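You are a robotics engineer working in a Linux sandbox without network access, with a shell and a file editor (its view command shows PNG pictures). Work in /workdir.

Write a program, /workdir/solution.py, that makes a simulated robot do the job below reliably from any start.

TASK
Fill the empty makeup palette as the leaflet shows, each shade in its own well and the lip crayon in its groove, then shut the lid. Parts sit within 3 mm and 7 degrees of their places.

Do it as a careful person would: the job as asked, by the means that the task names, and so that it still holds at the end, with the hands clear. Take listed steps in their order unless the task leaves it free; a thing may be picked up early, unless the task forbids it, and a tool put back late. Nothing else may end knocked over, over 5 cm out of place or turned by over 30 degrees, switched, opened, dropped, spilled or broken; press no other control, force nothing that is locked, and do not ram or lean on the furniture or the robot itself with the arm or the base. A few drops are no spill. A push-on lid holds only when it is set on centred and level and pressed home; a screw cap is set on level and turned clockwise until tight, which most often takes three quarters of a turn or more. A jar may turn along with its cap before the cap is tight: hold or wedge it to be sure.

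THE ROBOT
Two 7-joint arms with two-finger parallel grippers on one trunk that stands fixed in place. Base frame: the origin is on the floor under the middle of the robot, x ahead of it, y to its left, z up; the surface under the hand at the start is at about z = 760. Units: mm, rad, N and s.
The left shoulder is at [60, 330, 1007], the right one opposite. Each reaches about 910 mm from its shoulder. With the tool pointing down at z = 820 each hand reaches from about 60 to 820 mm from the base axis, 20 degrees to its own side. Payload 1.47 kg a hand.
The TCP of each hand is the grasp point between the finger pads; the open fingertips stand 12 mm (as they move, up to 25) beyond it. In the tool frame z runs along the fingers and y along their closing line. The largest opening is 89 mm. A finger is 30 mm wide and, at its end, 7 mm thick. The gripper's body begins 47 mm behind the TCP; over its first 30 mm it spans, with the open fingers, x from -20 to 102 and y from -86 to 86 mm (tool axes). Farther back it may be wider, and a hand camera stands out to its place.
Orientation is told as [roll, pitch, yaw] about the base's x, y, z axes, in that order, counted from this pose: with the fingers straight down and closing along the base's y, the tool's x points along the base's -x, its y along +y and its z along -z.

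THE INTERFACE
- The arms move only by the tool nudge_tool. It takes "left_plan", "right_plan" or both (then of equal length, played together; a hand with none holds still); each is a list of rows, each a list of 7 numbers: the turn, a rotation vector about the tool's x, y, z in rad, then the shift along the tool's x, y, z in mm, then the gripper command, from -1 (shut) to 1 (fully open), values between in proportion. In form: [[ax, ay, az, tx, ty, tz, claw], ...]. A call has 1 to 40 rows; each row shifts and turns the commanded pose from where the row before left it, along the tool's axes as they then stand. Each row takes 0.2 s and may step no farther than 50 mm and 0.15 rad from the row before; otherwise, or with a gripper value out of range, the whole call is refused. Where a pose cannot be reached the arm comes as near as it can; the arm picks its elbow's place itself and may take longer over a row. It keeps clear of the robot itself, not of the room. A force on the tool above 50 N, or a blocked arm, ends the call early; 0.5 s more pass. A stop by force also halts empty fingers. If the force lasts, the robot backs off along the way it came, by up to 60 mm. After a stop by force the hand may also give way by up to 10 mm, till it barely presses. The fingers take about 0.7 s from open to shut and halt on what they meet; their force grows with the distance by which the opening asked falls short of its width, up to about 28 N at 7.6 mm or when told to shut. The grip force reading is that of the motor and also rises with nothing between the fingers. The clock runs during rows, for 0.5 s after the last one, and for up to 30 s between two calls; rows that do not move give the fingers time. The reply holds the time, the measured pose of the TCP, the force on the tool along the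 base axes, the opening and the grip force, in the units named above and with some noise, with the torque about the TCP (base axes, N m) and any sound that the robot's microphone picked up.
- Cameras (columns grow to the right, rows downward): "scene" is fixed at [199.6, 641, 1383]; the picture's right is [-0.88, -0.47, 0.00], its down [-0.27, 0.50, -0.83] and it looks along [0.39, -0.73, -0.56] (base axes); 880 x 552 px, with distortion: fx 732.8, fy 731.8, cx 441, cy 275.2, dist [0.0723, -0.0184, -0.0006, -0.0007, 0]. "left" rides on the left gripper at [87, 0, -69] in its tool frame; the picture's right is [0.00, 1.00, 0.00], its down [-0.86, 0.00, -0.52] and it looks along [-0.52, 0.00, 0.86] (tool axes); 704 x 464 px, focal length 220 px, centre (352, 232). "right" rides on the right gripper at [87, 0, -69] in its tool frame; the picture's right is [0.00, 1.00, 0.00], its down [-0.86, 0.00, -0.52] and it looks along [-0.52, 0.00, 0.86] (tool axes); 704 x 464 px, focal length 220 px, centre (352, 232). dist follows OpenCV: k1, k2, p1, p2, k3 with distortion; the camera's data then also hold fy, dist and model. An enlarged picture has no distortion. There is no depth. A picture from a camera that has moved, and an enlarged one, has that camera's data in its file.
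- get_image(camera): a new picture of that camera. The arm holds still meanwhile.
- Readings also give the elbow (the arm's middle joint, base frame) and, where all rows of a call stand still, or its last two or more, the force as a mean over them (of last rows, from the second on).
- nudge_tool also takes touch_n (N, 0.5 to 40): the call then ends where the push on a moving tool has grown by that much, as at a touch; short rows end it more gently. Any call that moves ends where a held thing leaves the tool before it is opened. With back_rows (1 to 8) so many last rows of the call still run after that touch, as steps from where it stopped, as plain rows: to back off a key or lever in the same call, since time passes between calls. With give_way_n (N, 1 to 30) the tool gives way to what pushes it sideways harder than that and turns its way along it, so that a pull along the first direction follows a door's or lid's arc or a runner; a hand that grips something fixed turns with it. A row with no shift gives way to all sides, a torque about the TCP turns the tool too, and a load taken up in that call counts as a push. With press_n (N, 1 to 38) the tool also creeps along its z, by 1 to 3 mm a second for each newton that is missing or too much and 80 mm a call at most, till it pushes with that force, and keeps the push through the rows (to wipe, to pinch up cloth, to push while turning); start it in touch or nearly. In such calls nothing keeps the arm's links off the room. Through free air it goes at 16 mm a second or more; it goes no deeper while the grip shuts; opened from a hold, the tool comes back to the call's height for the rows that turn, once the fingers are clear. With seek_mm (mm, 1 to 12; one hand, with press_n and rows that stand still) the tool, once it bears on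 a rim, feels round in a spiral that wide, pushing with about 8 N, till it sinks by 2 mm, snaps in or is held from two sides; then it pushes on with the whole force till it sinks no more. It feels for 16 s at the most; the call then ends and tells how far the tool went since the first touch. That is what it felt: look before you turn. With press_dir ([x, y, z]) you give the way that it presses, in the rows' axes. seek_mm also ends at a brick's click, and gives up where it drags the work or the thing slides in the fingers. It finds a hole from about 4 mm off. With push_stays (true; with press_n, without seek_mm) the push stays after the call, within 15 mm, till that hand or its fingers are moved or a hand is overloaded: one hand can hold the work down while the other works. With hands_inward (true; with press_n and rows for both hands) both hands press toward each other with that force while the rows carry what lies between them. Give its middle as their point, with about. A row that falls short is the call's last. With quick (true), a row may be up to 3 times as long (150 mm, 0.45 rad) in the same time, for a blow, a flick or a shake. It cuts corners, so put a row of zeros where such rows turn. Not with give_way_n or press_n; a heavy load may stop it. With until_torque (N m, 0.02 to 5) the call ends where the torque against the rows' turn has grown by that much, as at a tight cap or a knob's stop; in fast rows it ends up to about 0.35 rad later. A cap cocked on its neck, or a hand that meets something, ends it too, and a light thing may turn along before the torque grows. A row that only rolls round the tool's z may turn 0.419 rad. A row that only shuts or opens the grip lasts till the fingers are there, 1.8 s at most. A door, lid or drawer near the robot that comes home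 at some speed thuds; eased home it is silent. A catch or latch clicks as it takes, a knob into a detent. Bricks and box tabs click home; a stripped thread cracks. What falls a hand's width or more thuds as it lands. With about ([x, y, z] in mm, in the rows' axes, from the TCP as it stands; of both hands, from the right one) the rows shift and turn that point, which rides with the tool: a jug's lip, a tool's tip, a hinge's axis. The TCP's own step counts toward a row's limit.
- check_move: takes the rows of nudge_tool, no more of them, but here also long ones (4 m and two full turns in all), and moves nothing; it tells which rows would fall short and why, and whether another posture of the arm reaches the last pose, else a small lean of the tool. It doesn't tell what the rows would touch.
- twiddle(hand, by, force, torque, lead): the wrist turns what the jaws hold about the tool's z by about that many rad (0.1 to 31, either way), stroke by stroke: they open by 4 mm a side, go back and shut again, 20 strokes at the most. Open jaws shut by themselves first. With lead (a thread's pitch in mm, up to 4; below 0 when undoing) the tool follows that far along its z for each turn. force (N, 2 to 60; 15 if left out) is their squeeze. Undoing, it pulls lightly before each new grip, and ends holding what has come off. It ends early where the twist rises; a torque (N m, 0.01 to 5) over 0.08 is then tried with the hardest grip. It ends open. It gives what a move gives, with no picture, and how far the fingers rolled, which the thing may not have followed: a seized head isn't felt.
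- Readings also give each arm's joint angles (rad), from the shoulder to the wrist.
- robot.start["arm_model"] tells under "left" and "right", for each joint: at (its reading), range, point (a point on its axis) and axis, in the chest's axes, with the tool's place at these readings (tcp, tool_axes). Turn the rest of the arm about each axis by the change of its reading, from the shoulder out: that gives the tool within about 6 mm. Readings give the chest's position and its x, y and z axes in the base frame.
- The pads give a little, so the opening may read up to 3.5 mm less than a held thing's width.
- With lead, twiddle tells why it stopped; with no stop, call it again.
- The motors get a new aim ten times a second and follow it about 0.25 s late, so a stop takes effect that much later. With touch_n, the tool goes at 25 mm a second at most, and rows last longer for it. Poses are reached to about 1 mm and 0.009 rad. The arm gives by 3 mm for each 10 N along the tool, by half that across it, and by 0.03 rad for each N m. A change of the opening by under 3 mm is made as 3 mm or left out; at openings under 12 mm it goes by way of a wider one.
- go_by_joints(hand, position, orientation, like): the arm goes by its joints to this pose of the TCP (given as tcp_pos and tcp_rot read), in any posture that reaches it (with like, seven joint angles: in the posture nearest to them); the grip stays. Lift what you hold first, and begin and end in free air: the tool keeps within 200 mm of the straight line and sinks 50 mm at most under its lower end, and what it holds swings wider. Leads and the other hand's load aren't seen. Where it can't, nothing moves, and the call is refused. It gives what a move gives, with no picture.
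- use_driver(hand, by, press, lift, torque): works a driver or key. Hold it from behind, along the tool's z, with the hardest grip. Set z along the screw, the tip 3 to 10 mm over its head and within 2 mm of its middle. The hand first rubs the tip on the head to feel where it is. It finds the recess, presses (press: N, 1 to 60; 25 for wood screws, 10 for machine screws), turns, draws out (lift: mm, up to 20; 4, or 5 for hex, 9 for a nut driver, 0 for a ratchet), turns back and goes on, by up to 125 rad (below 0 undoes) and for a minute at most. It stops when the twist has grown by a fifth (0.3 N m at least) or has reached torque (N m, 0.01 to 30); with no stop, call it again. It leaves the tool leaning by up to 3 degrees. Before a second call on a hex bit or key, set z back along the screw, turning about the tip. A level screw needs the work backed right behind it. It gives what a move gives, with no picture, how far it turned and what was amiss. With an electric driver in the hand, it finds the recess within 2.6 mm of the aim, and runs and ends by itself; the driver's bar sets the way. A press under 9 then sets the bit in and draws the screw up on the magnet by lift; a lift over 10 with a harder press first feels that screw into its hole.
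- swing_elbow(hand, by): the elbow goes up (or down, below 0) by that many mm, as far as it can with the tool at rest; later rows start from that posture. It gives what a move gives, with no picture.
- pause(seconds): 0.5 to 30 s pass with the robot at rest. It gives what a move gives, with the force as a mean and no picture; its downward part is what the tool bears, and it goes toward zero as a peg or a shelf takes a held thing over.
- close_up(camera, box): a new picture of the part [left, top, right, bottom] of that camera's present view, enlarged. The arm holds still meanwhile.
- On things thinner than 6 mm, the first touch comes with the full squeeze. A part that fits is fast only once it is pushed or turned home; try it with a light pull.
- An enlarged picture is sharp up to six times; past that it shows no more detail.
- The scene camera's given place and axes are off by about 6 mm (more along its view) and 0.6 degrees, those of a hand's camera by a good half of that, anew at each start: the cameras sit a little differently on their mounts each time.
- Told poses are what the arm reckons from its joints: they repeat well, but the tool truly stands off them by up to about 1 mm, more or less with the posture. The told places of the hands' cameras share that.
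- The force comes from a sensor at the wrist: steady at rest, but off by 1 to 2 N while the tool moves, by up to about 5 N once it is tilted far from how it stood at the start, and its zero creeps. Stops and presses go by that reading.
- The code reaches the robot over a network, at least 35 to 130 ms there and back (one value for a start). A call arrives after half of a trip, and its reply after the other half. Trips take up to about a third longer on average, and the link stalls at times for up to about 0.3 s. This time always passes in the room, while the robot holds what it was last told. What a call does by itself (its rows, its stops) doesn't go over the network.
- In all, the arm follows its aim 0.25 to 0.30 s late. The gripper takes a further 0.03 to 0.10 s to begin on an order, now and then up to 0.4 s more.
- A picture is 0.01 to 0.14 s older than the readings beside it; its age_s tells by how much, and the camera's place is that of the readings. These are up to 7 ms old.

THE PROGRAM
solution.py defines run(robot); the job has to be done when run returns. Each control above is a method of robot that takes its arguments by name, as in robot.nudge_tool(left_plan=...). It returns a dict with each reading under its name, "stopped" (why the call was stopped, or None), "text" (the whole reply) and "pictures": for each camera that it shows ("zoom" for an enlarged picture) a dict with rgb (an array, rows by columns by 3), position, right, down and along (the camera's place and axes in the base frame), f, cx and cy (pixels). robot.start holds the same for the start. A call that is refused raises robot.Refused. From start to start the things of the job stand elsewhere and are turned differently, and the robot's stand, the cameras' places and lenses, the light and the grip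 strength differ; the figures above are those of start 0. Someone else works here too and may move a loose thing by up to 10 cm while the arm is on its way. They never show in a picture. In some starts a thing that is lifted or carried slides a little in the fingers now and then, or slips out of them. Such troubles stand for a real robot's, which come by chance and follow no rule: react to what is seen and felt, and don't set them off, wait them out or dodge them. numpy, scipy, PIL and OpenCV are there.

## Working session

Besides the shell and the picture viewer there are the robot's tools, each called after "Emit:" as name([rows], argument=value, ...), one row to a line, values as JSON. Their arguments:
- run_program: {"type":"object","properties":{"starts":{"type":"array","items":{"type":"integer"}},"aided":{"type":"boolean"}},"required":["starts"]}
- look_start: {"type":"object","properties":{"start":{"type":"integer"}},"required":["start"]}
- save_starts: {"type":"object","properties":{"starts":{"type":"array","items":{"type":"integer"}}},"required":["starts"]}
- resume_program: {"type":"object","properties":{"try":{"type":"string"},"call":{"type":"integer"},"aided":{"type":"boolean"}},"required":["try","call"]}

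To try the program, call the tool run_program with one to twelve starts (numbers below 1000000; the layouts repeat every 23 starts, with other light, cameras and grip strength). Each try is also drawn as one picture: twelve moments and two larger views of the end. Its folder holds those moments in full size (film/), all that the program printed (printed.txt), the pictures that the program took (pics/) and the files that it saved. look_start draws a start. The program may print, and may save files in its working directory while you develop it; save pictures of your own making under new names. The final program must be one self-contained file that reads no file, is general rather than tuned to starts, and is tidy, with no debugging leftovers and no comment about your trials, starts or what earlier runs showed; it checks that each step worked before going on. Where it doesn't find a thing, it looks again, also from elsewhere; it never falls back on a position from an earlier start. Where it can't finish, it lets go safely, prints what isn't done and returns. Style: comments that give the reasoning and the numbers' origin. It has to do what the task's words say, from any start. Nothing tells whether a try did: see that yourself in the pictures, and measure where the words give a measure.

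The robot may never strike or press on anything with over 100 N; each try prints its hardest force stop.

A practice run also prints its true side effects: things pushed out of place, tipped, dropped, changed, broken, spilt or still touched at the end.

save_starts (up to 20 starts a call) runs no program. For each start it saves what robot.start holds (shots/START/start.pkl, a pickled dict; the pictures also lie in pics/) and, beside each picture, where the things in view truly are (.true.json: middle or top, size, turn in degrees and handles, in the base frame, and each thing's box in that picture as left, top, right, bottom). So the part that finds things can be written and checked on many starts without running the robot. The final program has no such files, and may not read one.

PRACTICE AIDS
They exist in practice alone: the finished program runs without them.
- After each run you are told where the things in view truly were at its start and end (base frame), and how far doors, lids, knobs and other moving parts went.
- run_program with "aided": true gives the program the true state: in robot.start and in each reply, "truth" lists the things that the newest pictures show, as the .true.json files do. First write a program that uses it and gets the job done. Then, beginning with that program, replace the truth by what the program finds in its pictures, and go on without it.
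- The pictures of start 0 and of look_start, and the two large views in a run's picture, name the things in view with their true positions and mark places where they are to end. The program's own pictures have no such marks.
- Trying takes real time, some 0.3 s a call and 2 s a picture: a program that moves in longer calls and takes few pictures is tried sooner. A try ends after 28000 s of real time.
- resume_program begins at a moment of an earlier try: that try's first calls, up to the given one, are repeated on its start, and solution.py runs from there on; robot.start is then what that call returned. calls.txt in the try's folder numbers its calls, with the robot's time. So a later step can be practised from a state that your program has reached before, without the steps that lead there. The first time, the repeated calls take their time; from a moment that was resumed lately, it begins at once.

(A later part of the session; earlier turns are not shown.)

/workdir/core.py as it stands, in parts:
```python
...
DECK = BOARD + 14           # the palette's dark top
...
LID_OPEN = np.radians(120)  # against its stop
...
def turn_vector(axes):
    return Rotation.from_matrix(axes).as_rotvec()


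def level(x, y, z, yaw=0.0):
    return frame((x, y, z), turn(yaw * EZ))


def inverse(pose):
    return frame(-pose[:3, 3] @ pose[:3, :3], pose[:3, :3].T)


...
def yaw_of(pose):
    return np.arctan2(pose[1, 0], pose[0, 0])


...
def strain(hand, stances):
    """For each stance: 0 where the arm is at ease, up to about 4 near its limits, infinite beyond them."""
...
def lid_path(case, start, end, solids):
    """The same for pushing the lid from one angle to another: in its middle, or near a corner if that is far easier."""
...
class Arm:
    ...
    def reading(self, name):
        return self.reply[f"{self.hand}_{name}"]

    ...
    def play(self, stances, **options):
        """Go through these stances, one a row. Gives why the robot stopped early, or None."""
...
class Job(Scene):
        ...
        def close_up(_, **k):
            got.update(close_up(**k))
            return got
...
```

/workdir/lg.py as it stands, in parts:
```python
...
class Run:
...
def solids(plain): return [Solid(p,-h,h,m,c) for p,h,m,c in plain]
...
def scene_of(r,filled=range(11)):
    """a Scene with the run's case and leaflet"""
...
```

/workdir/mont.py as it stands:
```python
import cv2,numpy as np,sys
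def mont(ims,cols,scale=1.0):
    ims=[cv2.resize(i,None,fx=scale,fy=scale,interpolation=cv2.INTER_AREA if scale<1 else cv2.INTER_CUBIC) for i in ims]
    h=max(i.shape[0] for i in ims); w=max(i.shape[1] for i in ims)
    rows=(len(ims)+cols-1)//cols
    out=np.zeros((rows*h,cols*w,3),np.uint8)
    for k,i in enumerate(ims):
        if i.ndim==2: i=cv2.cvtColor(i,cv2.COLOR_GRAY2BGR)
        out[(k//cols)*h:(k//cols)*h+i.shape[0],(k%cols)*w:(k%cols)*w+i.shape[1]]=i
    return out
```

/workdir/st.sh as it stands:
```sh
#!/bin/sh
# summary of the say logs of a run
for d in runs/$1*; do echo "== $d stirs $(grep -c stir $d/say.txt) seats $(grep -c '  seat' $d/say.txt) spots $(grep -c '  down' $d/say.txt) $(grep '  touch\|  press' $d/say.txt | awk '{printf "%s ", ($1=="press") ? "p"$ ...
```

Emit:
run_program(starts=[17,18,19,20,21,22])

```text
start 17: the program ran to its end; ended at 684 s after 445 calls; force stops 0; side effects: none; picture: runs/030_start17/film.png
truly, at the start (base frame, mm): refill case middle [635.0, -68.0, 773.0], turned -90.0 degrees; eyeshadow refill middle [620.0, -235.0, 773.0], turned -74.0 degrees; eyeshadow refill middle [530.0, 144.0, 773.0], turned 113.0 degrees; eyeshadow refill middle [529.0, -317.0, 773.0], turned 3.0 degrees; eyeshadow refill middle [532.0, 51.0, 773.0], turned 24.0 degrees; eyeshadow refill middle [599.0, -287.0, 773.0], turned 151.0 degrees; eyeshadow refill middle [535.0, -169.0, 773.0], turned 47.0 degrees; eyeshadow refill middle [678.0, 107.0, 773.0], turned -14.0 degrees; eyeshadow refill middle [690.0, -228.0, 773.0], turned 169.0 degrees; blush refill middle [670.0, 172.0, 773.0], turned -86.0 degrees; blush refill middle [475.0, 37.0, 773.0], turned -73.0 degrees; lip crayon middle [512.0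, -224.0, 773.0], turned -4.0 degrees; project board middle [600.0, -68.0, 765.0], turned -90.0 degrees; refill case lid middle [743.0, -69.0, 833.0], turned to 120.0 degrees (shut 0.0, open 120.0)
truly, at the end (base frame, mm): refill case middle [635.0, -68.0, 773.0], turned -90.0 degrees; eyeshadow refill middle [670.0, 20.0, 781.0], turned 0.0 degrees; eyeshadow refill middle [670.0, -22.0, 781.0], turned 90.0 degrees; eyeshadow refill middle [670.0, -64.0, 781.0], turned 90.0 degrees; eyeshadow refill middle [671.0, -106.0, 781.0], turned 90.0 degrees; eyeshadow refill middle [625.0, 21.0, 781.0], turned 180.0 degrees; eyeshadow refill middle [625.0, -23.0, 781.0], turned 90.0 degrees; eyeshadow refill middle [624.0, -64.0, 781.0], turned 0.0 degrees; eyeshadow refill middle [624.0, -106.0, 781.0], turned 179.0 degrees; blush refill middle [670.0, -154.0, 781.0], turned -86.0 degrees; blush refill middle [624.0, -153.0, 781.0], turned -74.0 degrees; lip crayon middle [589.0, -44.0, 781.0], turned -90.0 degrees; bangle middle [679.0, 316.0, 765.0], turned -82.0 degrees
truly, parts that move: refill case lid turns from 0 (shut) to 120 (open) degrees: 120 at the start, -0 to 120 on the way, -0 at the end; mirror light knob turns from 0 (shut) to 120 (open) degrees: 0 at the start, 0 to 0 on the way, 0 at the end; mirror head turns from 0 (shut) to 180 (open) degrees: 0 at the start, 0 to 0 on the way, 0 at the end

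start 18: the program ran to its end; ended at 942 s after 558 calls; force stops 0; side effects: none; picture: runs/030_start18/film.png
truly, at the start (base frame, mm): refill case middle [608.0, -108.0, 773.0], turned 89.0 degrees; eyeshadow refill middle [505.0, -254.0, 773.0], turned 18.0 degrees; eyeshadow refill middle [436.0, 1.0, 773.0], turned 167.0 degrees; eyeshadow refill middle [486.0, -361.0, 773.0], turned 180.0 degrees; eyeshadow refill middle [545.0, 83.0, 773.0], turned -173.0 degrees; eyeshadow refill middle [642.0, -269.0, 773.0], turned -90.0 degrees; eyeshadow refill middle [413.0, 60.0, 772.0], turned 133.0 degrees; eyeshadow refill middle [479.0, 136.0, 773.0], turned 131.0 degrees; eyeshadow refill middle [657.0, -402.0, 767.0], turned -41.0 degrees; blush refill middle [488.0, 64.0, 773.0], turned -132.0 degrees; blush refill middle [424.0, -109.0, 773.0], turned -178.0 degrees; lip crayon middle [422.0, -228.0, 773.0], turned -86.0 degrees; refill case lid middle [500.0, -106.0, 833.0], turned to 120.0 degrees (shut 0.0, open 120.0); project board middle [552.0, -101.0, 765.0], turned -90.0 degrees; bangle middle [629.0, 238.0, 765.0], turned -79.0 degrees
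truly, at the end (base frame, mm): refill case middle [610.0, -108.0, 773.0], turned 89.0 degrees; eyeshadow refill middle [574.0, -196.0, 781.0], turned -1.0 degrees; eyeshadow refill middle [575.0, -153.0, 781.0], turned -1.0 degrees; eyeshadow refill middle [575.0, -112.0, 781.0], turned 179.0 degrees; eyeshadow refill middle [575.0, -69.0, 781.0], turned 179.0 degrees; eyeshadow refill middle [620.0, -195.0, 781.0], turned -91.0 degrees; eyeshadow refill middle [620.0, -153.0, 781.0], turned 179.0 degrees; eyeshadow refill middle [621.0, -112.0, 781.0], turned 89.0 degrees; eyeshadow refill middle [622.0, -70.0, 781.0], turned -1.0 degrees; blush refill middle [577.0, -22.0, 781.0], turned -136.0 degrees; blush refill middle [622.0, -23.0, 781.0], turned -134.0 degrees; lip crayon middle [656.0, -133.0, 781.0], turned -91.0 degrees; bangle middle [629.0, 238.0, 765.0], turned -79.0 degrees; swatch card middle [715.0, -560.0, 760.0], turned -84.0 degrees
truly, parts that move: refill case lid turns from 0 (shut) to 120 (open) degrees: 120 at the start, -0 to 120 on the way, -0 at the end; mirror light knob turns from 0 (shut) to 120 (open) degrees: 0 at the start, 0 to 0 on the way, 0 at the end; mirror head turns from 0 (shut) to 180 (open) degrees: 0 at the start, 0 to 0 on the way, 0 at the end

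start 19: the program ran to its end; ended at 677 s after 416 calls; force stops 0; side effects: none; picture: runs/030_start19/film.png
truly, at the start (base frame, mm): refill case middle [587.0, -70.0, 773.0], turned -90.0 degrees; eyeshadow refill middle [460.0, 14.0, 773.0], turned -148.0 degrees; eyeshadow refill middle [507.0, 89.0, 773.0], turned 42.0 degrees; eyeshadow refill middle [496.0, -274.0, 773.0], turned -18.0 degrees; eyeshadow refill middle [465.0, 185.0, 773.0], turned 163.0 degrees; eyeshadow refill middle [470.0, -66.0, 773.0], turned 103.0 degrees; eyeshadow refill middle [523.0, 207.0, 771.0], turned -87.0 degrees; eyeshadow refill middle [406.0, 77.0, 770.0], turned -82.0 degrees; eyeshadow refill middle [505.0, -221.0, 773.0], turned -155.0 degrees; blush refill middle [638.0, 193.0, 773.0], turned 117.0 degrees; blush refill middle [690.0, -333.0, 772.0], turned 148.0 degrees; lip crayon middle [464.0, -134.0, 773.0], turned 30.0 degrees; project board middle [552.0, -70.0, 765.0], turned -90.0 degrees; refill case lid middle [696.0, -70.0, 833.0], turned to 120.0 degrees (shut 0.0, open 120.0)
truly, at the end (base frame, mm): refill case middle [587.0, -70.0, 773.0], turned -90.0 degrees; eyeshadow refill middle [622.0, 18.0, 781.0], turned 180.0 degrees; eyeshadow refill middle [622.0, -25.0, 781.0], turned 0.0 degrees; eyeshadow refill middle [622.0, -66.0, 781.0], turned 90.0 degrees; eyeshadow refill middle [623.0, -108.0, 781.0], turned 180.0 degrees; eyeshadow refill middle [577.0, 17.0, 781.0], turned 91.0 degrees; eyeshadow refill middle [576.0, -24.0, 781.0], turned -90.0 degrees; eyeshadow refill middle [576.0, -66.0, 781.0], turned -90.0 degrees; eyeshadow refill middle [576.0, -109.0, 781.0], turned 180.0 degrees; blush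 refill middle [622.0, -155.0, 781.0], turned 116.0 degrees; blush refill middle [576.0, -156.0, 781.0], turned 149.0 degrees; lip crayon middle [542.0, -44.0, 781.0], turned 90.0 degrees; bangle middle [606.0, 348.0, 765.0], turned -124.0 degrees; swatch card middle [715.0, -510.0, 760.0], turned -84.0 degrees; brush washing bowl middle [761.0, 315.0, 789.0], turned -8.0 degrees
truly, parts that move: refill case lid turns from 0 (shut) to 120 (open) degrees: 120 at the start, -0 to 120 on the way, -0 at the end; mirror head turns from 0 (shut) to 180 (open) degrees: 0 at the start, 0 to 0 on the way, 0 at the end; mirror light knob turns from 0 (shut) to 120 (open) degrees: 0 at the start, 0 to 0 on the way, 0 at the end

start 20: the program ran to its end; ended at 716 s after 464 calls; force stops 0; side effects: none; picture: runs/030_start20/film.png
truly, at the start (base frame, mm): refill case middle [637.0, -20.0, 773.0], turned -90.0 degrees; eyeshadow refill middle [726.0, -247.0, 773.0], turned -29.0 degrees; eyeshadow refill middle [530.0, 234.0, 773.0], turned -159.0 degrees; eyeshadow refill middle [507.0, -192.0, 773.0], turned 170.0 degrees; eyeshadow refill middle [458.0, 244.0, 771.0], turned 17.0 degrees; eyeshadow refill middle [559.0, -270.0, 773.0], turned 156.0 degrees; eyeshadow refill middle [544.0, 150.0, 773.0], turned 46.0 degrees; eyeshadow refill middle [613.0, 227.0, 773.0], turned -123.0 degrees; eyeshadow refill middle [597.0, -170.0, 773.0], turned 71.0 degrees; blush refill middle [629.0, 148.0, 773.0], turned -68.0 degrees; blush refill middle [487.0, 96.0, 773.0], turned 75.0 degrees; lip crayon middle [692.0, -178.0, 773.0], turned -162.0 degrees; project board middle [602.0, -20.0, 765.0], turned -90.0 degrees; bangle middle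 [663.0, 336.0, 765.0], turned -69.0 degrees; refill case lid middle [746.0, -20.0, 833.0], turned to 120.0 degrees (shut 0.0, open 120.0)
truly, at the end (base frame, mm): refill case middle [637.0, -20.0, 773.0], turned -90.0 degrees; eyeshadow refill middle [673.0, 68.0, 781.0], turned 0.0 degrees; eyeshadow refill middle [672.0, 26.0, 781.0], turned -180.0 degrees; eyeshadow refill middle [672.0, -16.0, 781.0], turned -180.0 degrees; eyeshadow refill middle [673.0, -58.0, 781.0], turned 0.0 degrees; eyeshadow refill middle [627.0, 67.0, 781.0], turned 180.0 degrees; eyeshadow refill middle [627.0, 25.0, 781.0], turned 90.0 degrees; eyeshadow refill middle [626.0, -17.0, 781.0], turned -90.0 degrees; eyeshadow refill middle [626.0, -59.0, 781.0], turned 89.0 degrees; blush refill middle [673.0, -105.0, 781.0], turned -100.0 degrees; blush refill middle [627.0, -105.0, 781.0], turned 75.0 degrees; lip crayon middle [591.0, 6.0, 781.0], turned -90.0 degrees; bangle middle [663.0, 336.0, 765.0], turned -69.0 degrees; swatch card middle [765.0, -460.0, 760.0], turned -84.0 degrees
truly, parts that move: refill case lid turns from 0 (shut) to 120 (open) degrees: 120 at the start, -0 to 120 on the way, -0 at the end; mirror light knob turns from 0 (shut) to 120 (open) degrees: 0 at the start, 0 to 0 on the way, 0 at the end; mirror head turns from 0 (shut) to 180 (open) degrees: 0 at the start, 0 to 0 on the way, 0 at the end

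start 21: the program ran to its end; ended at 630 s after 433 calls; force stops 0; side effects: none; picture: runs/030_start21/film.png
truly, at the start (base frame, mm): refill case middle [587.0, 30.0, 773.0], turned -90.0 degrees; eyeshadow refill middle [459.0, -208.0, 773.0], turned 4.0 degrees; eyeshadow refill middle [581.0, 306.0, 771.0], turned -103.0 degrees; eyeshadow refill middle [618.0, -230.0, 773.0], turned 115.0 degrees; eyeshadow refill middle [440.0, 151.0, 773.0], turned 7.0 degrees; eyeshadow refill middle [484.0, 30.0, 773.0], turned -18.0 degrees; eyeshadow refill middle [493.0, 225.0, 773.0], turned 137.0 degrees; eyeshadow refill middle [585.0, 200.0, 773.0], turned 52.0 degrees; eyeshadow refill middle [676.0, -244.0, 772.0], turned -32.0 degrees; blush refill middle [492.0, 303.0, 772.0], turned 108.0 degrees; blush refill middle [583.0, -172.0, 773.0], turned -2.0 degrees; lip crayon middle [447.0, -72.0, 773.0], turned 117.0 degrees; bangle middle [592.0, 413.0, 765.0], turned -56.0 degrees; project board middle [552.0, 30.0, 765.0], turned -90.0 degrees; refill case lid middle [696.0, 30.0, 833.0], turned to 120.0 degrees (shut 0.0, open 120.0); palette leaflet middle [800.0, 105.0, 893.0], turned -90.0 degrees
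truly, at the end (base frame, mm): refill case middle [587.0, 29.0, 773.0], turned -90.0 degrees; eyeshadow refill middle [622.0, 118.0, 781.0], turned 0.0 degrees; eyeshadow refill middle [622.0, 76.0, 781.0], turned -180.0 degrees; eyeshadow refill middle [622.0, 33.0, 781.0], turned 180.0 degrees; eyeshadow refill middle [622.0, -9.0, 781.0], turned 0.0 degrees; eyeshadow refill middle [577.0, 117.0, 781.0], turned 0.0 degrees; eyeshadow refill middle [577.0, 75.0, 781.0], turned 180.0 degrees; eyeshadow refill middle [577.0, 33.0, 781.0], turned 89.0 degrees; eyeshadow refill middle [576.0, -9.0, 781.0], turned 0.0 degrees; blush refill middle [621.0, -56.0, 781.0], turned 33.0 degrees; blush refill middle [577.0, -56.0, 781.0], turned -3.0 degrees; lip crayon middle [542.0, 54.0, 781.0], turned 90.0 degrees; bangle middle [592.0, 413.0, 765.0], turned -56.0 degrees; swatch card middle [715.0, -410.0, 760.0], turned -84.0 degrees; palette lid middle [745.0, -515.0, 771.0], turned to -0.0 degrees (shut 0.0, open 135.0); eyeshadow palette middle [745.0, -515.0, 764.0], turned -35.0 degrees
truly, parts that move: refill case lid turns from 0 (shut) to 120 (open) degrees: 120 at the start, -0 to 120 on the way, -0 at the end; palette lid turns from 0 (shut) to 135 (open) degrees: -0 at the start, -0 to -0 on the way, -0 at the end; mirror light knob turns from 0 (shut) to 120 (open) degrees: 0 at the start, 0 to 0 on the way, 0 at the end

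start 22: the program ran to its end; ended at 738 s after 479 calls; force stops 0; side effects: none; picture: runs/030_start22/film.png
truly, at the start (base frame, mm): refill case middle [587.0, -20.0, 773.0], turned -90.0 degrees; eyeshadow refill middle [621.0, -283.0, 773.0], turned 110.0 degrees; eyeshadow refill middle [634.0, 198.0, 773.0], turned -105.0 degrees; eyeshadow refill middle [492.0, -129.0, 773.0], turned 95.0 degrees; eyeshadow refill middle [534.0, 196.0, 773.0], turned -122.0 degrees; eyeshadow refill middle [419.0, -161.0, 773.0], turned -95.0 degrees; eyeshadow refill middle [461.0, 204.0, 773.0], turned -168.0 degrees; eyeshadow refill middle [423.0, 135.0, 773.0], turned 18.0 degrees; eyeshadow refill middle [682.0, -311.0, 767.0], turned -116.0 degrees; blush refill middle [433.0, 64.0, 773.0], turned -159.0 degrees; blush refill middle [663.0, -169.0, 773.0], turned 81.0 degrees; lip crayon middle [551.0, -215.0, 773.0], turned 129.0 degrees; project board middle [552.0, -20.0, 765.0], turned -90.0 degrees; refill case lid middle [696.0, -20.0, 833.0], turned to 120.0 degrees (shut 0.0, open 120.0)
truly, at the end (base frame, mm): refill case middle [588.0, -20.0, 773.0], turned -90.0 degrees; eyeshadow refill middle [622.0, 68.0, 781.0], turned -180.0 degrees; eyeshadow refill middle [622.0, 26.0, 781.0], turned -180.0 degrees; eyeshadow refill middle [622.0, -16.0, 781.0], turned 90.0 degrees; eyeshadow refill middle [622.0, -58.0, 781.0], turned -180.0 degrees; eyeshadow refill middle [576.0, 67.0, 781.0], turned -90.0 degrees; eyeshadow refill middle [576.0, 26.0, 781.0], turned -180.0 degrees; eyeshadow refill middle [577.0, -16.0, 781.0], turned 0.0 degrees; eyeshadow refill middle [576.0, -59.0, 781.0], turned -90.0 degrees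; blush refill middle [622.0, -105.0, 781.0], turned -159.0 degrees; blush refill middle [577.0, -105.0, 781.0], turned -129.0 degrees; lip crayon middle [541.0, 4.0, 781.0], turned 90.0 degrees; bangle middle [582.0, 349.0, 765.0], turned -100.0 degrees; swatch card middle [715.0, -460.0, 760.0], turned -84.0 degrees; palette lid middle [745.0, -565.0, 771.0], turned to -0.0 degrees (shut 0.0, open 135.0); eyeshadow palette middle [745.0, -565.0, 764.0], turned -35.0 degrees
truly, parts that move: refill case lid turns from 0 (shut) to 120 (open) degrees: 120 at the start, -0 to 120 on the way, -0 at the end; palette lid turns from 0 (shut) to 135 (open) degrees: -0 at the start, -0 to -0 on the way, -0 at the end; mirror light knob turns from 0 (shut) to 120 (open) degrees: 0 at the start, 0 to 0 on the way, 0 at the end; mirror head turns from 0 (shut) to 180 (open) degrees: 0 at the start, 0 to 0 on the way, 0 at the end
```

```bash
cd /workdir; ./st.sh 030; cat runs/030*/printed.txt; grep -h leaflet runs/030*/say.txt; cut -c1-150 runs/030_start18/say.txt | grep -v "   case\|  seat"
```

```text
== runs/030_start17 stirs 5 seats 22 spots 2 6.68 p3.1] p5.9] p7.4] p10.1] p13.3] p14.4] p13.6] 1.58 
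      1 TROUBLE the part doesn't show in the fingers
== runs/030_start18 stirs 10 seats 30 spots 3 7.02 p3.5] p6.0] p8.2] p10.6] p10.5] p10.6] 1.52 
      1 TROUBLE its part can't be reached
      1 TROUBLE the left arm was stopped in row 5 (left hand): the held thing left the tool; the c
      2 TROUBLE the part doesn't show in the fingers
== runs/030_start19 stirs 2 seats 22 spots 0 -4.39 6.78 p3.3] p6.1] p7.9] p10.9] p10.5] p11.1] 1.78 
      1   not there
      1 TROUBLE the left arm fell short
      1 TROUBLE the lid hasn't come down
      1 short [542.33 -74.14 867.79   0.    -0.08  -0.09] [-5.93  0.24 -2.89 -0.01  0.01  0.  ] [0
== runs/030_start20 stirs 4 seats 22 spots 0 6.6 p3.6] p6.1] p8.0] p8.0] p8.8] 1.4 
      1   hidden
== runs/030_start21 stirs 3 seats 22 spots 0 6.88 p3.3] p6.4] p8.3] p11.5] p12.9] p13.4] p14.8] 1.38 
== runs/030_start22 stirs 3 seats 22 spots 0 7.38 p2.7] p5.9] p7.6] p9.8] p9.1] 2.48 
  leaflet 0.99 [152.06 -78.21  41.77]
  leaflet 1.0 [127.61 -88.04  42.28]
  leaflet 1.0 [148.14 -76.03  43.  ]
  leaflet 1.0 [149.03 -76.01  40.57]
  leaflet 1.0 [148.12 -76.34  41.61]
  leaflet 1.0 [150.44 -52.17  41.58]
  leaflet 1.0 [127.61 -88.04  42.28]
  lid seen 120.5 0.66
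  round done {0: 0.15, 1: 0.03, 2: 0.12, 3: 0.09, 4: 0.16, 5: 0.04, 6: 0.18, 7: 0.07, 8: 0.2, 9: 0.07, 10: 0.0} 11
case [ 609.   -108.18  780.  ] 178.77 [array([ 9.1 , -0.7 ,  0.24]), array([-0.27,  1.01, -5.89])]
well 0 [ 505.64 -253.83  773.66] [0.14 0.05] False 69.7 61.9
lid left [ 437.37 -104.5   911.23    0.      0.     -0.  ] [ 526.92 -106.42  936.76    0.      0.     -0.  ]
  swung None [-0.2, -0.1, 0.0]
  lid seen 84.75 0.72
  by spot 1.62 right [ 459.   -308.18  773.  ]
  take right [ 504.87 -253.89  773.  ] change [ 0.17  0.75 -0.67] [-0.52  0.27 -0.01] 2.84
  down [0.96 0.18 0.35] [0.1, 0.1, 2.4]
well 0 [ 460.4  -308.4   773.26] [0.17 0.02] False 83.6 114.8
lid right [ 583.17 -107.63  923.71    0.      0.     -0.  ] [ 499.44 -105.83  906.84    0.      0.     -0.  ]
  swung None [0.5, 0.0, 0.1]
  lid seen 120.5 0.68
  direct 1.09 right 42.0
  take right [ 459.92 -307.94  773.  ] change [ 0.46  0.47 -0.26] [-0.87 -0.47 -0.03] 3.0
  held [ 0.38  1.2  -0.38] [ 0.87 -0.12  0.09] 2.66
   in [-0.89  0.96  4.35] drop 0.0
   stir [-0.19  0.76 -0.25] [-1.0, -0.2, 2.8]
well 1 [436.32   0.52 772.84] [-0.01  0.03] False 83.6 161.9
  direct 5.82 right 42.0
  take right [436.78   0.12 773.  ] change [0.28 0.53 0.17] [ 0.07 -1.47 -0.19] 3.0
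  held [ 0.02 -0.54 -1.77] [-2.11 -0.06  0.05] 2.81
   in [-0.2  -0.41  5.12] drop 0.0
   stir [-0.1  -0.51  1.22] [-2.7, 0.0, 2.5]
well 2 [ 486.96 -360.86  771.5 ] [ 0.11 -0.05] False 211.0 205.4
  direct 1.26 right 42.0
  take right [ 484.82 -360.45  772.45] change [0.42 2.14 0.93] [-0.28  0.64 -0.01] 2.97
  held [ 0.09 -0.15 -3.33] [1.47 0.07 0.13] 2.69
   in [-0.14 -0.36  4.21] drop 0.0
   stir [ 0.06 -0.46  0.41] [-0.5, 0.1, 2.6]
well 3 [545.87  82.38 771.59] [0.06 0.07] False 252.1 244.2
  direct 1.29 left 42.0
  take left [545.    83.14 772.34] change [0.87 0.78 0.74] [-0.4   0.19 -0.14] 3.0
  held [ 0.37 -0.02  0.09] [-0.87  0.23 -0.25] 2.93
   in [-1.23 -0.49  0.2 ] drop 0.0
well 4 [ 642.52 -269.97  772.04] [ 0.15 -0.04] False 301.8 244.2
  direct 1.09 right 42.0
  take right [ 642.2  -270.36  772.71] change [0.32 0.39 0.67] [0.34 0.88 0.08] 3.0
  held [-0.14 -0.05  0.13] [ 0.14 -0.18  0.06] 2.76
   in [-0.09 -0.34  4.39] drop 0.0
   stir [ 0.41 -0.24 -0.21] [-0.3, -1.1, 2.5]
well 5 [413.6   59.07 771.17] [ 0.03 -0.03] False 304.9 332.6
  direct 2.16 right 42.0
  take right [412.59  58.84 771.39] change [0.48 0.81 0.48] [ 0.68 -0.07  0.04] 3.0
  held [-0.23  0.53  0.48] [-0.1  -0.11  0.11] 2.95
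   in [ 0.3  -0.27  4.7 ] drop 0.0
   stir [ 0.4  -0.17 -0.1 ] [-0.3, -1.5, 2.9]
well 6 [480.46 136.09 771.56] [0.   0.18] False 380.4 372.0
  direct 1.27 right 42.0
  take right [479.53 136.92 772.82] change [-0.16  1.23  1.26] [-0.12 -0.27  0.59] 3.0
  held [0.07 1.87 0.4 ] [ 2.67 -0.02  0.09] 2.76
   in [-0.42  0.74  0.79] drop 0.14
well 7 [ 658.08 -403.15  765.48] [0.02 0.07] False 422.0 413.9
  direct 1.26 right 42.0
  take right [ 658.03 -401.67  766.48] change [-1.01  1.1   0.97] [-0.57 -0.27  0.07] 3.0
  held [ 0.37 -0.18 -0.15] [-0.1  -0.05  0.3 ] 2.66
   in [0.11 0.74 4.42] drop 0.0
   stir [0.21 0.44 0.02] [-0.7, -0.4, 2.8]
well 8 [488.93  63.81 772.44] [0.12 0.16] False 461.9 454.0
  direct 1.73 left 48.0
  take left [488.74  64.3  772.94] change [0.08 0.52 0.5 ] [-0.4   0.08 -0.  ] 3.0
    stop: stopped in row 5 (left hand): the held thing left the tool; the commanded pose is now the measured one
TROUBLE the left arm was stopped in row 5 (left hand): the held thing left the tool; the commanded pose is now the measured one
  lid seen 120.5 0.68
well 8 [575.65  65.32 772.32] [0.13 0.16] False 514.1 509.9
  direct 1.02 right 48.0
  take right [574.63  65.53 773.  ] change [0.21 1.02 0.68] [-0.22  0.22 -0.  ] 2.96
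  held [0.16 0.35 2.6 ] [ 0.53  0.08 -0.  ] 2.79
   in [0.08 0.28 2.26] drop 1.87
   stir [ 0.28 -0.22  2.16] [0.1, 0.4, 1.3]
well 9 [ 425.18 -110.04  772.92] [-0.05  0.05] False 567.2 564.4
  direct 5.33 left 48.0
  take left [ 425.53 -109.85  773.  ] change [-0.2   0.36  0.08] [0.43 0.15 0.  ] 3.0
  held [ 0.28 -0.57 -0.25] [-0.23  0.    0.  ] 2.63
   in [ 0.32 -0.04  4.76] drop 0.0
   stir [ 0.42  0.06 -0.34] [0.0, 0.2, 2.7]
well 10 [ 422.5  -228.68  773.09] [0. 0.] False 605.6 564.4
  direct 5.64 right 26.0
  take right [ 422.46 -228.    773.  ] change [-0.01  0.68 -0.08] [-0.12  0.    0.08] 2.54
TROUBLE the part doesn't show in the fingers
  down [ 0.8 -0.3  0. ] [-0.2, -0.6, 3.1]
  lid seen 120.75 0.71
well 10 [ 424.14 -229.33  773.54] [0. 0.] False 614.0 657.8
  direct 5.91 right 26.0
  take right [ 423.9  -228.77  773.  ] change [-0.29  0.58 -0.5 ] [-0.32 -0.    0.04] 2.52
TROUBLE the part doesn't show in the fingers
  down [ 0.5 -1.4 -0.2] [0.5, -0.1, 2.0]
  lid seen 120.5 0.7
well 10 [ 425.33 -230.98  773.17] [0. 0.] False 614.0 707.7
  direct 5.63 right 26.0
  take right [ 425.32 -232.22  771.06] change [ 0.43  1.23 -2.08] [ 0.57 -0.   -0.2 ] 2.92
  held [ 0.2   0.69 -0.03] [-0.01  0.   -0.08] 2.6
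   in [ 0.28 -0.19  2.97] drop 2.07
   stir [ 0.38 -0.99  1.17] [-0.9, -0.9, 1.7]
well 10 [ 655.64 -132.18  783.36] [0. 0.] False 614.0 754.1
  by spot inf None None
TROUBLE its part can't be reached
  lid seen 121.25 0.53
  lid seen 121.0 0.55
  lid seen 120.75 0.69
well 10 [ 654.03 -132.15  786.5 ] [0. 0.] False 614.0 800.9
  direct 9.42 right 26.0
  by spot 9.8 right [461.46 101.93 773.  ]
  take right [ 654.18 -132.11  785.73] change [-0.22 -0.   -0.76] [-0.27  0.    0.05] 3.0
  held [ 0.43  1.44 -2.79] [-0.25 -0.    1.25] 2.73
   in [ 0.36 -0.55  2.85] drop 0.0
   stir [ 0.26 -0.15 -0.25] [-0.4, -0.6, 2.5]
lid right [ 438.99 -106.12  911.23   -0.      0.     -0.  ] [ 628.73 -108.54  847.69    0.      0.     -0.  ]
  swung None [0.7, -0.1, 0.4]
  touch 7.02 [0.7, -0.1, 1.9] False
  press 6.62 [0.0, -0.6, 3.5] False None
  press 6.32 [-1.3, -1.0, 6.0] False None
  press 5.92 [-2.8, -1.9, 8.2] False None
  press 5.12 [-3.7, -2.1, 10.6] False None
  press 4.12 [-4.0, -2.2, 10.5] False None
    ['heard: click'] 932.9
  press 2.02 [-4.0, -2.1, 10.6] True None
  touch 1.52 [0.6, -0.3, 1.2] True
```

View /workdir/runs/030_start18/film.png

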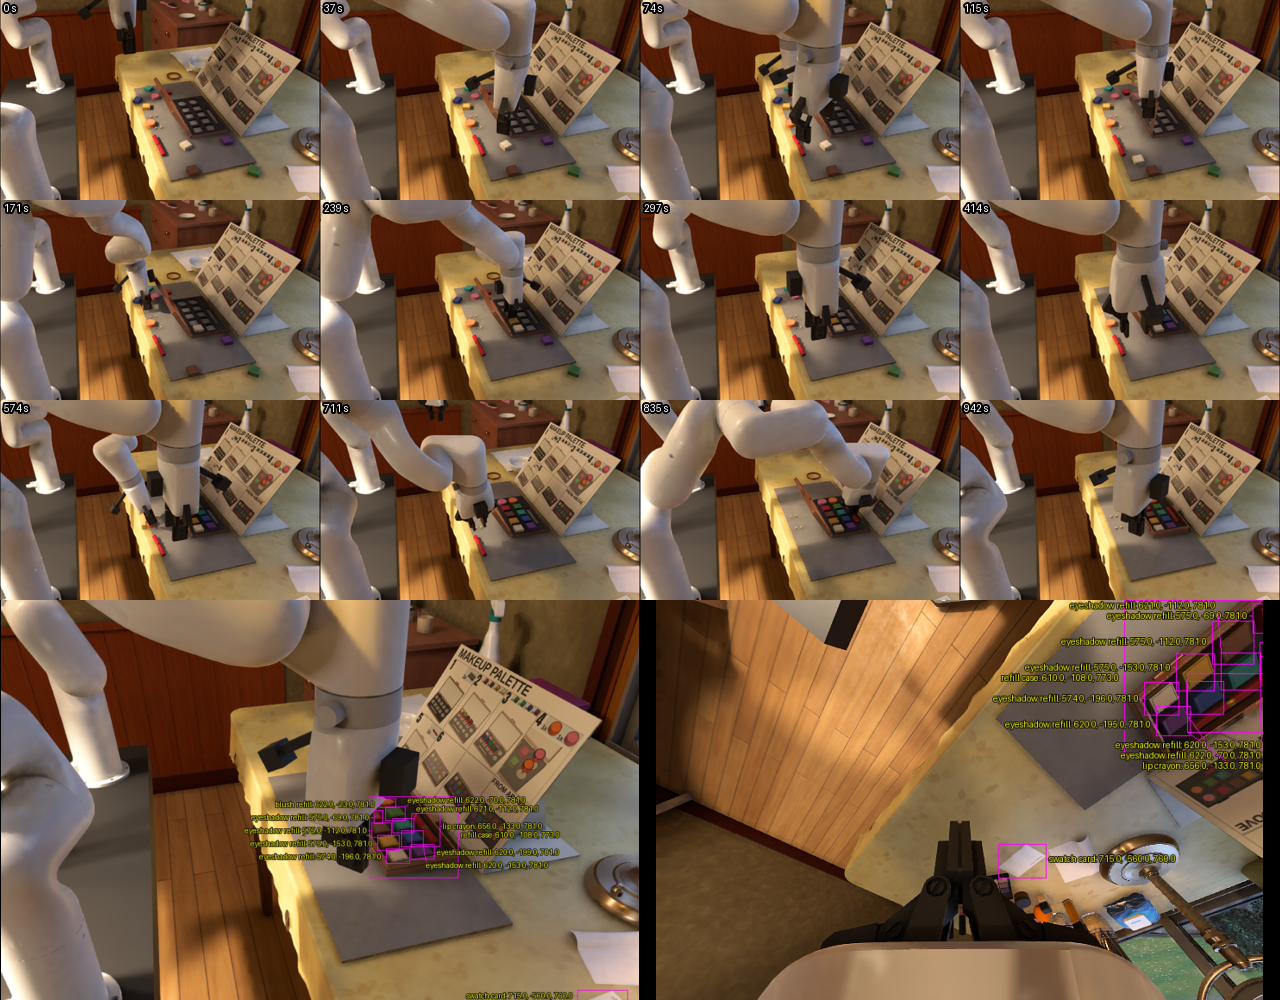

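```bash
cd /workdir; tail -24 runs/030_start19/say.txt | cut -c1-220; grep -n -B4 -A6 "TROUBLE" runs/030_start17/say.txt | cut -c1-150; tail -45 runs/030_start19/calls.txt | tr '\n' ';'
```

```text
   case [0.22 0.04 1.37] [-0.3   0.02  0.14]
  seat 8 [-0.52 -0.36 -0.23] [ 0.07 -0.08  0.  ] 3.0
   case [-0.38 -0.33  1.26] [-0.37  0.09 -0.04]
  seat 9 [-1.08 -0.36 -0.19] [ 0.04 -0.09  0.  ] 3.0
   case [ 0.56 -0.5   0.4 ] [-0.11  0.17 -0.12]
  seat 10 [-0.39 -0.68  0.2 ] [-0.  -0.   0.1] 3.0
lid right [751.74 -71.92 913.38  -1.57   0.08  -0.23] [554.13 -70.93 849.83  -1.57   0.08  -0.23]
  swung None [-0.5, -1.0, -0.1]
  touch -4.39 [0.1, 0.0, 0.3] False
TROUBLE the lid hasn't come down
  lid seen 120.25 0.91
lid right [751.22 -71.21 913.38  -1.57   0.08  -0.22] [554.32 -71.06 849.83  -1.57   0.08  -0.22]
  swung stopped in row 37 (right hand): the force on the tool changed by as much as was asked; the commanded pose now lies on the row's line, as far along as the tool got [-0.3, -0.7, 0.3]
short [542.33 -74.14 867.79   0.    -0.08  -0.09] [-5.93  0.24 -2.89 -0.01  0.01  0.  ] [0.543, 0.545, 0.195, 1.635, -0.138, 0.86, -2.363]
TROUBLE the left arm fell short
  touch 6.78 [0.2, -0.2, 1.2] False
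  press 6.38 [-0.7, 0.6, 3.3] False None
  press 5.68 [-1.9, 1.6, 6.1] False None
  press 5.38 [-2.6, 2.3, 7.9] False None
  press 4.88 [-3.9, 3.3, 10.9] False None
  press 3.08 [-3.8, 3.4, 10.5] False None
    ['heard: click'] 668.0
  press 1.28 [-2.9, 2.2, 11.1] True None
  touch 1.78 [0.1, -0.2, 1.1] True
37-  seat 3 [ 0.77  0.68 -0.07] [-0.06  0.02 -0.31] 3.0
38-well 4 [ 600.56 -286.22  773.08] [ 0.11 -0.07] False 185.2 181.9
39-  direct 1.21 right 42.0
40-  take right [ 599.16 -285.69  773.  ] change [-0.22  1.48 -0.08] [ 0.22 -0.55  0.38] 2.98
41:TROUBLE the part doesn't show in the fingers
42-  down [-0.6  0.   0.1] [-1.3, 0.1, 3.5]
43-  lid seen 120.75 0.69
44-well 4 [ 600.27 -286.55  772.56] [ 0.11 -0.07] False 188.6 224.7
45-  direct 1.21 right 42.0
46-  take right [ 599.21 -287.23  772.85] change [0.61 1.11 0.28] [-1.34 -0.54 -0.33] 2.98
47-  held [-0.38  0.97 -0.61] [0.51 0.1  0.01] 2.85
372 580.6 s nudge_tool;373 583.7 s nudge_tool;374 587.4 s nudge_tool;375 588.6 s nudge_tool;376 589.9 s nudge_tool;377 591.2 s nudge_tool;378 592.4 s nudge_tool;379 598.5 s nudge_tool;380 602.2 s nudge_tool;381 603.5 s nudge_tool;382 606.9 s nudge_tool;383 607.0 s close_up;384 609.1 s nudge_tool;385 609.2 s close_up;386 613.7 s nudge_tool;387 615.0 s nudge_tool;388 624.0 s nudge_tool;389 625.1 s nudge_tool;390 628.2 s nudge_tool;391 631.9 s nudge_tool;392 633.1 s nudge_tool;393 634.4 s nudge_tool;394 635.6 s nudge_tool;395 636.9 s nudge_tool;396 640.6 s nudge_tool;397 641.8 s nudge_tool;398 643.1 s nudge_tool;399 644.4 s nudge_tool;400 645.6 s nudge_tool;401 646.7 s swing_elbow;402 650.2 s nudge_tool;403 650.3 s close_up;404 653.7 s nudge_tool;405 657.2 s nudge_tool;406 662.9 s nudge_tool;407 663.7 s nudge_tool;408 664.6 s nudge_tool;409 665.4 s nudge_tool;410 666.3 s nudge_tool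;411 667.1 s nudge_tool;412 668.0 s nudge_tool;413 669.5 s nudge_tool;414 671.9 s nudge_tool;415 673.3 s nudge_tool;416 676.8 s nudge_tool;
```

```bash
cd /workdir && cat dev.py | head -60; cat > t_m.py <<'EOF'
from lg import *
r=Run('030_start18')
for i,e in enumerate(r.log):
    if e['what']=='part' and e['kind']=='crayon':
        res=e['result']
        print(i,e['by'],e['view']['index'],e['rough'][:3,3],res and (res[0][:3,3],round(res[1],2), np.degrees(turn_vector((inverse(e['rough'])@res[0])[:3,:3]))))
EOF
python3 t_m.py
```

```text
import json,glob,cv2,numpy as np
from mont import mont
def load(f):
    j=json.load(open(f[:-4]+'.json')); p={k:(np.array(v,float) if isinstance(v,list) else v) for k,v in j.items()}
    p['rgb']=cv2.imread(f)[:,:,::-1].copy(); return p
def proj(p,X):
    d=np.asarray(X,float)-p['position']
    z=d@p['along']; return np.stack([p['cx']+p['f']*(d@p['right'])/z,p['cy']+p['f']*(d@p['down'])/z],-1)
def ortho(p,x0,x1,y0,y1,z,res):
    xs=np.arange(x1,x0,-res); ys=np.arange(y1,y0,-res)
    X=np.stack([*np.meshgrid(xs,ys,indexing='ij'),np.full((len(xs),len(ys)),z)],-1)
    uv=(proj(p,X)-0.5).astype(np.float32)
    return cv2.remap(p['rgb'],uv[...,0],uv[...,1],cv2.INTER_LINEAR)
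def save(im,f='v/a.png'): cv2.imwrite(f,im[:,:,::-1] if im.ndim==3 else im)
import pickle
def data(s):
    return pickle.load(open(sorted(glob.glob(f'runs/*_start{s}/data.pkl'))[-1],'rb'))
def label(im,t):
    im=np.ascontiguousarray(im); cv2.putText(im,str(t),(4,22),0,0.8,(255,255,0),2); return im
def overlay(view,matches,pose,k=2):
    im=cv2.resize(view.rgb.astype(np.uint8),None,fx=k,fy=k,interpolation=cv2.INTER_CUBIC)
    from core import apply
    p=view.project(apply(pose,matches.points))
    for a,b,f in zip(p,matches.pixels,matches.found):
        if not np.isfinite(a).all() or abs(a).max()>5000: continue
        cv2.circle(im,tuple(np.round((a+.5)*k-.5).astype(int).tolist()),1,(0,255,0) if f else (255,0,255),-1)
        if f: cv2.circle(im,tuple(np.round((b+.5)*k-.5).astype(int).tolist()),1,(255,255,0),-1)
    return im[::-1,::-1].copy()
79 take/fill 62 [ 422.5  -228.68  773.09] (array([ 422.45, -228.08,  773.08]), np.float64(2.54), array([-0.12,  0.  ,  0.08]))
80 measure_over_well/insert 63 [ 671.35 -134.64  802.08] None
83 look_at/recover 66 [ 423.39 -228.44  773.74] (array([ 424.14, -229.33,  773.54]), np.float64(2.95), array([-0.04,  0.  , -0.05]))
84 take/fill 67 [ 424.14 -229.33  773.54] (array([ 423.89, -228.8 ,  773.04]), np.float64(2.52), array([-0.32, -0.  ,  0.04]))
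85 measure_over_well/insert 68 [ 671.76 -134.89  801.38] None
88 look_at/recover 71 [ 424.71 -230.19  772.6 ] (array([ 425.33, -230.98,  773.17]), np.float64(2.95), array([-0.1 ,  0.  , -0.01]))
89 take/fill 72 [ 425.33 -230.98  773.17] (array([ 425.32, -232.22,  771.06]), np.float64(2.92), array([ 0.57, -0.  , -0.2 ]))
90 measure_over_well/insert 73 [ 672.07 -135.74  801.38] (array([ 671.86, -136.43,  801.35]), np.float64(2.6), array([-0.01,  0.  , -0.08]))
93 check_seat/fill 74 [ 656.18 -134.1   781.1 ] (array([ 657.58, -132.39,  781.25]), np.float64(2.8), array([ 0.02, -0.  , -3.47]))
94 check_seat/fill 74 [ 656.18 -134.1   781.1 ] (array([ 654.2 , -131.83,  786.01]), np.float64(2.92), array([-3.25, -0.  , -1.1 ]))
96 check_seat/fill 75 [ 656.11 -134.1   781.26] None
97 check_seat/fill 75 [ 656.11 -134.1   781.26] (array([ 655.64, -132.18,  783.36]), np.float64(2.97), array([-2.23, -0.  , -1.64]))
99 check_seat/fill 76 [ 656.14 -134.1   781.12] None
100 check_seat/fill 76 [ 656.14 -134.1   781.12] (array([ 653.62, -131.95,  786.67]), np.float64(2.81), array([-2.43, -0.  , -1.61]))
102 check_seat/fill 77 [ 656.04 -134.21  781.32] None
103 check_seat/fill 77 [ 656.04 -134.21  781.32] (array([ 657.25, -133.24,  780.85]), np.float64(3.0), array([-0.33, -0.  , -2.89]))
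108 look_at/recover 83 [ 657.25 -133.24  780.85] (array([ 654.03, -132.15,  786.5 ]), np.float64(2.97), array([-2.97,  0.  ,  2.42]))
109 take/fill 85 [ 654.03 -132.15  786.5 ] (array([ 654.18, -132.11,  785.73]), np.float64(3.0), array([-0.27,  0.  ,  0.05]))
110 measure_over_well/insert 86 [ 673.3  -132.13  803.68] (array([ 672.89, -133.56,  800.88]), np.float64(2.73), array([-0.25, -0.  ,  1.25]))
113 check_seat/fill 87 [ 656.23 -133.91  781.11] (array([ 656.55, -132.76,  781.37]), np.float64(3.0), array([ 0.  , -0.  , -0.16]))
135 check_seat/inspect 98 [ 656.21 -133.89  781.29] (array([ 656.47, -132.69,  781.53]), np.float64(3.0), array([-0.01,  0.  , -0.17]))
```

```bash
cd /workdir && sed -n 355,376p runs/030_start19/calls.txt | tr '\n' ';'; ls runs/030_start19/film; cat > t_n.py <<'EOF'
from lg import *
r=Run('030_start19'); sc=scene_of(r)
e=[e for e in r.log if e['what']=='case' and e['result'] is not None and 'check_seat' in e['by']][-1]
sc.case=level(*e['result'][:2,3],DECK,yaw_of(e['result']))
c,h,st=lid_path(sc.case,LID_OPEN,.3,sc.solids(without=['lid']))
print(c,h,len(st)); print(st[:20]); print(strain(h,st))
pickle.dump(st,open('/tmp/st.pkl','wb')); print(st.round(3).tolist(),file=open('/tmp/st.txt','w'))
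EOF
python3 t_n.py
```

```text
355 545.7 s nudge_tool;356 545.8 s close_up;357 547.4 s nudge_tool;358 548.7 s nudge_tool;359 549.9 s nudge_tool;360 551.2 s nudge_tool;361 552.5 s nudge_tool;362 552.6 s close_up;363 556.0 s nudge_tool;364 558.9 s nudge_tool;365 559.0 s close_up;366 561.8 s nudge_tool;367 565.5 s nudge_tool;368 566.7 s nudge_tool;369 576.4 s nudge_tool;370 578.3 s nudge_tool;371 579.3 s nudge_tool;372 580.6 s nudge_tool;373 583.7 s nudge_tool;374 587.4 s nudge_tool;375 588.6 s nudge_tool;376 589.9 s nudge_tool;00_0s.png
01_25s.png
02_67s.png
03_93s.png
04_119s.png
05_173s.png
06_218s.png
07_305s.png
08_378s.png
09_469s.png
10_642s.png
11_677s.png
1.6643598474733436 right 47
[[751.74 -71.92 913.38  -1.57   0.08  -0.23]
 [743.74 -71.88 913.38  -1.57   0.08  -0.23]
 [739.   -71.86 916.53  -1.57   0.08  -0.23]
 [734.15 -71.83 919.49  -1.57   0.08  -0.23]
 [729.18 -71.81 922.26  -1.57   0.08  -0.23]
 [724.1  -71.78 924.82  -1.57   0.08  -0.23]
 [718.93 -71.76 927.18  -1.57   0.08  -0.23]
 [713.67 -71.73 929.34  -1.57   0.08  -0.23]
 [708.32 -71.7  931.28  -1.57   0.08  -0.23]
 [702.91 -71.68 933.    -1.57   0.08  -0.23]
 [697.43 -71.65 934.51  -1.57   0.08  -0.23]
 [691.89 -71.62 935.81  -1.57   0.08  -0.23]
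 [686.3  -71.59 936.87  -1.57   0.08  -0.23]
 [680.68 -71.57 937.72  -1.57   0.08  -0.23]
 [675.03 -71.54 938.34  -1.57   0.08  -0.23]
 [669.36 -71.51 938.74  -1.57   0.08  -0.23]
 [663.67 -71.48 938.9   -1.57   0.08  -0.23]
 [657.99 -71.45 938.85  -1.57   0.08  -0.23]
 [652.31 -71.42 938.56  -1.57   0.08  -0.23]
 [646.69 -71.4  938.05  -1.57   0.08  -0.23]]
[0.35 0.   0.   0.   0.   0.   0.   0.   0.   0.   0.   0.   0.   0.   0.   0.   0.   0.   0.   0.   0.   0.   0.   0.   0.   0.   0.   0.   0.   0.   0.   0.   0.   0.   0.   0.   0.   0.   0.
 0.   0.   0.   0.   0.   0.   0.   0.  ]
```

```bash
cd /workdir && cp core.py solution.py && cat >> solution.py <<EOF


def run(robot):
    np.set_printoptions(suppress=True, precision=2, linewidth=200)
    st = np.array($(cat /tmp/st.txt))
    arm = Arm.__new__(Arm)
    arm.robot, arm.hand, arm.reply, arm.lag, arm.opening, arm.clicked = robot, "right", robot.start, np.zeros(6), 0, False
    arm.aim = st[0]
    print("start", arm.stance - st[0], arm.reading("joint angles"), arm.reading("elbow"))
    def lid():
        r = robot.close_up(camera="scene", box=[340, 140, 640, 380])
        return [t.get("now") for t in r.get("truth", []) if t["name"] == "refill case lid"]
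    print(lid())
    for i in range(1, 31, 3):
        s = arm.play(st[i:i + 3], touch_n=6)
        print(i + 2, arm.stance - st[i + 2], arm.reading("force"), arm.reading("joint angles"), s and s[:40], lid())
EOF
```

```text
(no output)
```

Emit:
resume_program(try="030_start19", call=368, aided=true)

```text
start 19: the program ran to its end; ended at 582 s after 21 calls; force stops 0; side effects: pal lid is still touched; picture: runs/031_start19/film.png
truly, at the start (base frame, mm): refill case middle [587.0, -70.0, 773.0], turned -90.0 degrees; eyeshadow refill middle [460.0, 14.0, 773.0], turned -148.0 degrees; eyeshadow refill middle [507.0, 89.0, 773.0], turned 42.0 degrees; eyeshadow refill middle [496.0, -274.0, 773.0], turned -18.0 degrees; eyeshadow refill middle [465.0, 185.0, 773.0], turned 163.0 degrees; eyeshadow refill middle [470.0, -66.0, 773.0], turned 103.0 degrees; eyeshadow refill middle [523.0, 207.0, 771.0], turned -87.0 degrees; eyeshadow refill middle [406.0, 77.0, 770.0], turned -82.0 degrees; eyeshadow refill middle [505.0, -221.0, 773.0], turned -155.0 degrees; blush refill middle [638.0, 193.0, 773.0], turned 117.0 degrees; blush refill middle [690.0, -333.0, 772.0], turned 148.0 degrees; lip crayon middle [464.0, -134.0, 773.0], turned 30.0 degrees; project board middle [552.0, -70.0, 765.0], turned -90.0 degrees; refill case lid middle [696.0, -70.0, 833.0], turned to 120.0 degrees (shut 0.0, open 120.0)
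truly, at the end (base frame, mm): refill case middle [587.0, -70.0, 773.0], turned -90.0 degrees; eyeshadow refill middle [621.0, 18.0, 781.0], turned 180.0 degrees; eyeshadow refill middle [622.0, -24.0, 781.0], turned 0.0 degrees; eyeshadow refill middle [622.0, -66.0, 781.0], turned 90.0 degrees; eyeshadow refill middle [622.0, -108.0, 781.0], turned 180.0 degrees; eyeshadow refill middle [576.0, 17.0, 781.0], turned 91.0 degrees; eyeshadow refill middle [576.0, -24.0, 781.0], turned -90.0 degrees; eyeshadow refill middle [575.0, -66.0, 781.0], turned -90.0 degrees; eyeshadow refill middle [575.0, -109.0, 781.0], turned 180.0 degrees; blush refill middle [622.0, -155.0, 781.0], turned 116.0 degrees; blush refill middle [576.0, -156.0, 781.0], turned 149.0 degrees; lip crayon middle [541.0, -44.0, 781.0], turned 90.0 degrees; refill case lid middle [622.0, -70.0, 841.0], turned to 54.2 degrees (shut 0.0, open 120.0); project board middle [552.0, -70.0, 765.0], turned -90.0 degrees; palette leaflet middle [800.0, 5.0, 893.0], turned -90.0 degrees; bangle middle [606.0, 348.0, 765.0], turned -124.0 degrees
truly, parts that move: refill case lid turns from 0 (shut) to 120 (open) degrees: 120 at the start, 54.2 to 120 on the way, 54.2 at the end; mirror head turns from 0 (shut) to 180 (open) degrees: 0 at the start, 0 to 0 on the way, 0 at the end; mirror light knob turns from 0 (shut) to 120 (open) degrees: 0 at the start, 0 to 0 on the way, 0 at the end
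start [-0.44  1.02  1.32  0.    0.01 -0.  ] [0.351, 0.85, 0.01, 1.016, -0.007, 1.033, -1.215] [299.0, -242.1, 1160.9]
[120.0]
3 [-0.65  0.53  1.11  0.    0.   -0.  ] [0.5, -0.8, 0.7] [0.36, 0.759, 0.012, 1.154, -0.01, 0.986, -1.204] None [119.0]
6 [ 0.17  0.66  1.72  0.    0.   -0.  ] [1.3, -0.8, 1.9] [0.367, 0.689, 0.014, 1.244, -0.014, 0.963, -1.194] None [112.3]
9 [-0.01  0.68  2.    0.    0.   -0.  ] [1.0, -1.3, 3.3] [0.374, 0.623, 0.016, 1.337, -0.017, 0.937, -1.182] None [105.3]
12 [-0.6   0.59  3.03  0.01  0.   -0.  ] [0.7, -1.8, 3.9] [0.382, 0.557, 0.017, 1.428, -0.023, 0.911, -1.169] None [98.1]
15 [-0.26  0.51  3.87  0.    0.   -0.01] [0.3, -1.4, 4.9] [0.389, 0.496, 0.021, 1.517, -0.026, 0.885, -1.155] None [91.1]
18 [-0.31  0.52  4.64  0.    0.   -0.01] [-0.3, -1.7, 6.5] [0.398, 0.44, 0.023, 1.6, -0.033, 0.857, -1.141] None [84.0]
21 [-1.19  0.04  0.74  0.    0.    0.  ] [-0.4, -1.8, 1.5] [0.403, 0.393, 0.028, 1.686, -0.035, 0.824, -1.127] None [75.5]
24 [-1.    0.56  1.55  0.    0.   -0.  ] [-1.1, -0.9, 1.8] [0.412, 0.347, 0.031, 1.763, -0.038, 0.789, -1.112] None [68.8]
27 [-0.46  0.38  2.09  0.    0.01 -0.  ] [-1.7, -1.1, 4.3] [0.419, 0.309, 0.035, 1.834, -0.044, 0.756, -1.096] None [61.8]
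30 [-1.4   0.71  2.19  0.    0.    0.  ] [-2.6, -1.3, 3.6] [0.428, 0.276, 0.038, 1.906, -0.049, 0.721, -1.079] None [54.2]
```

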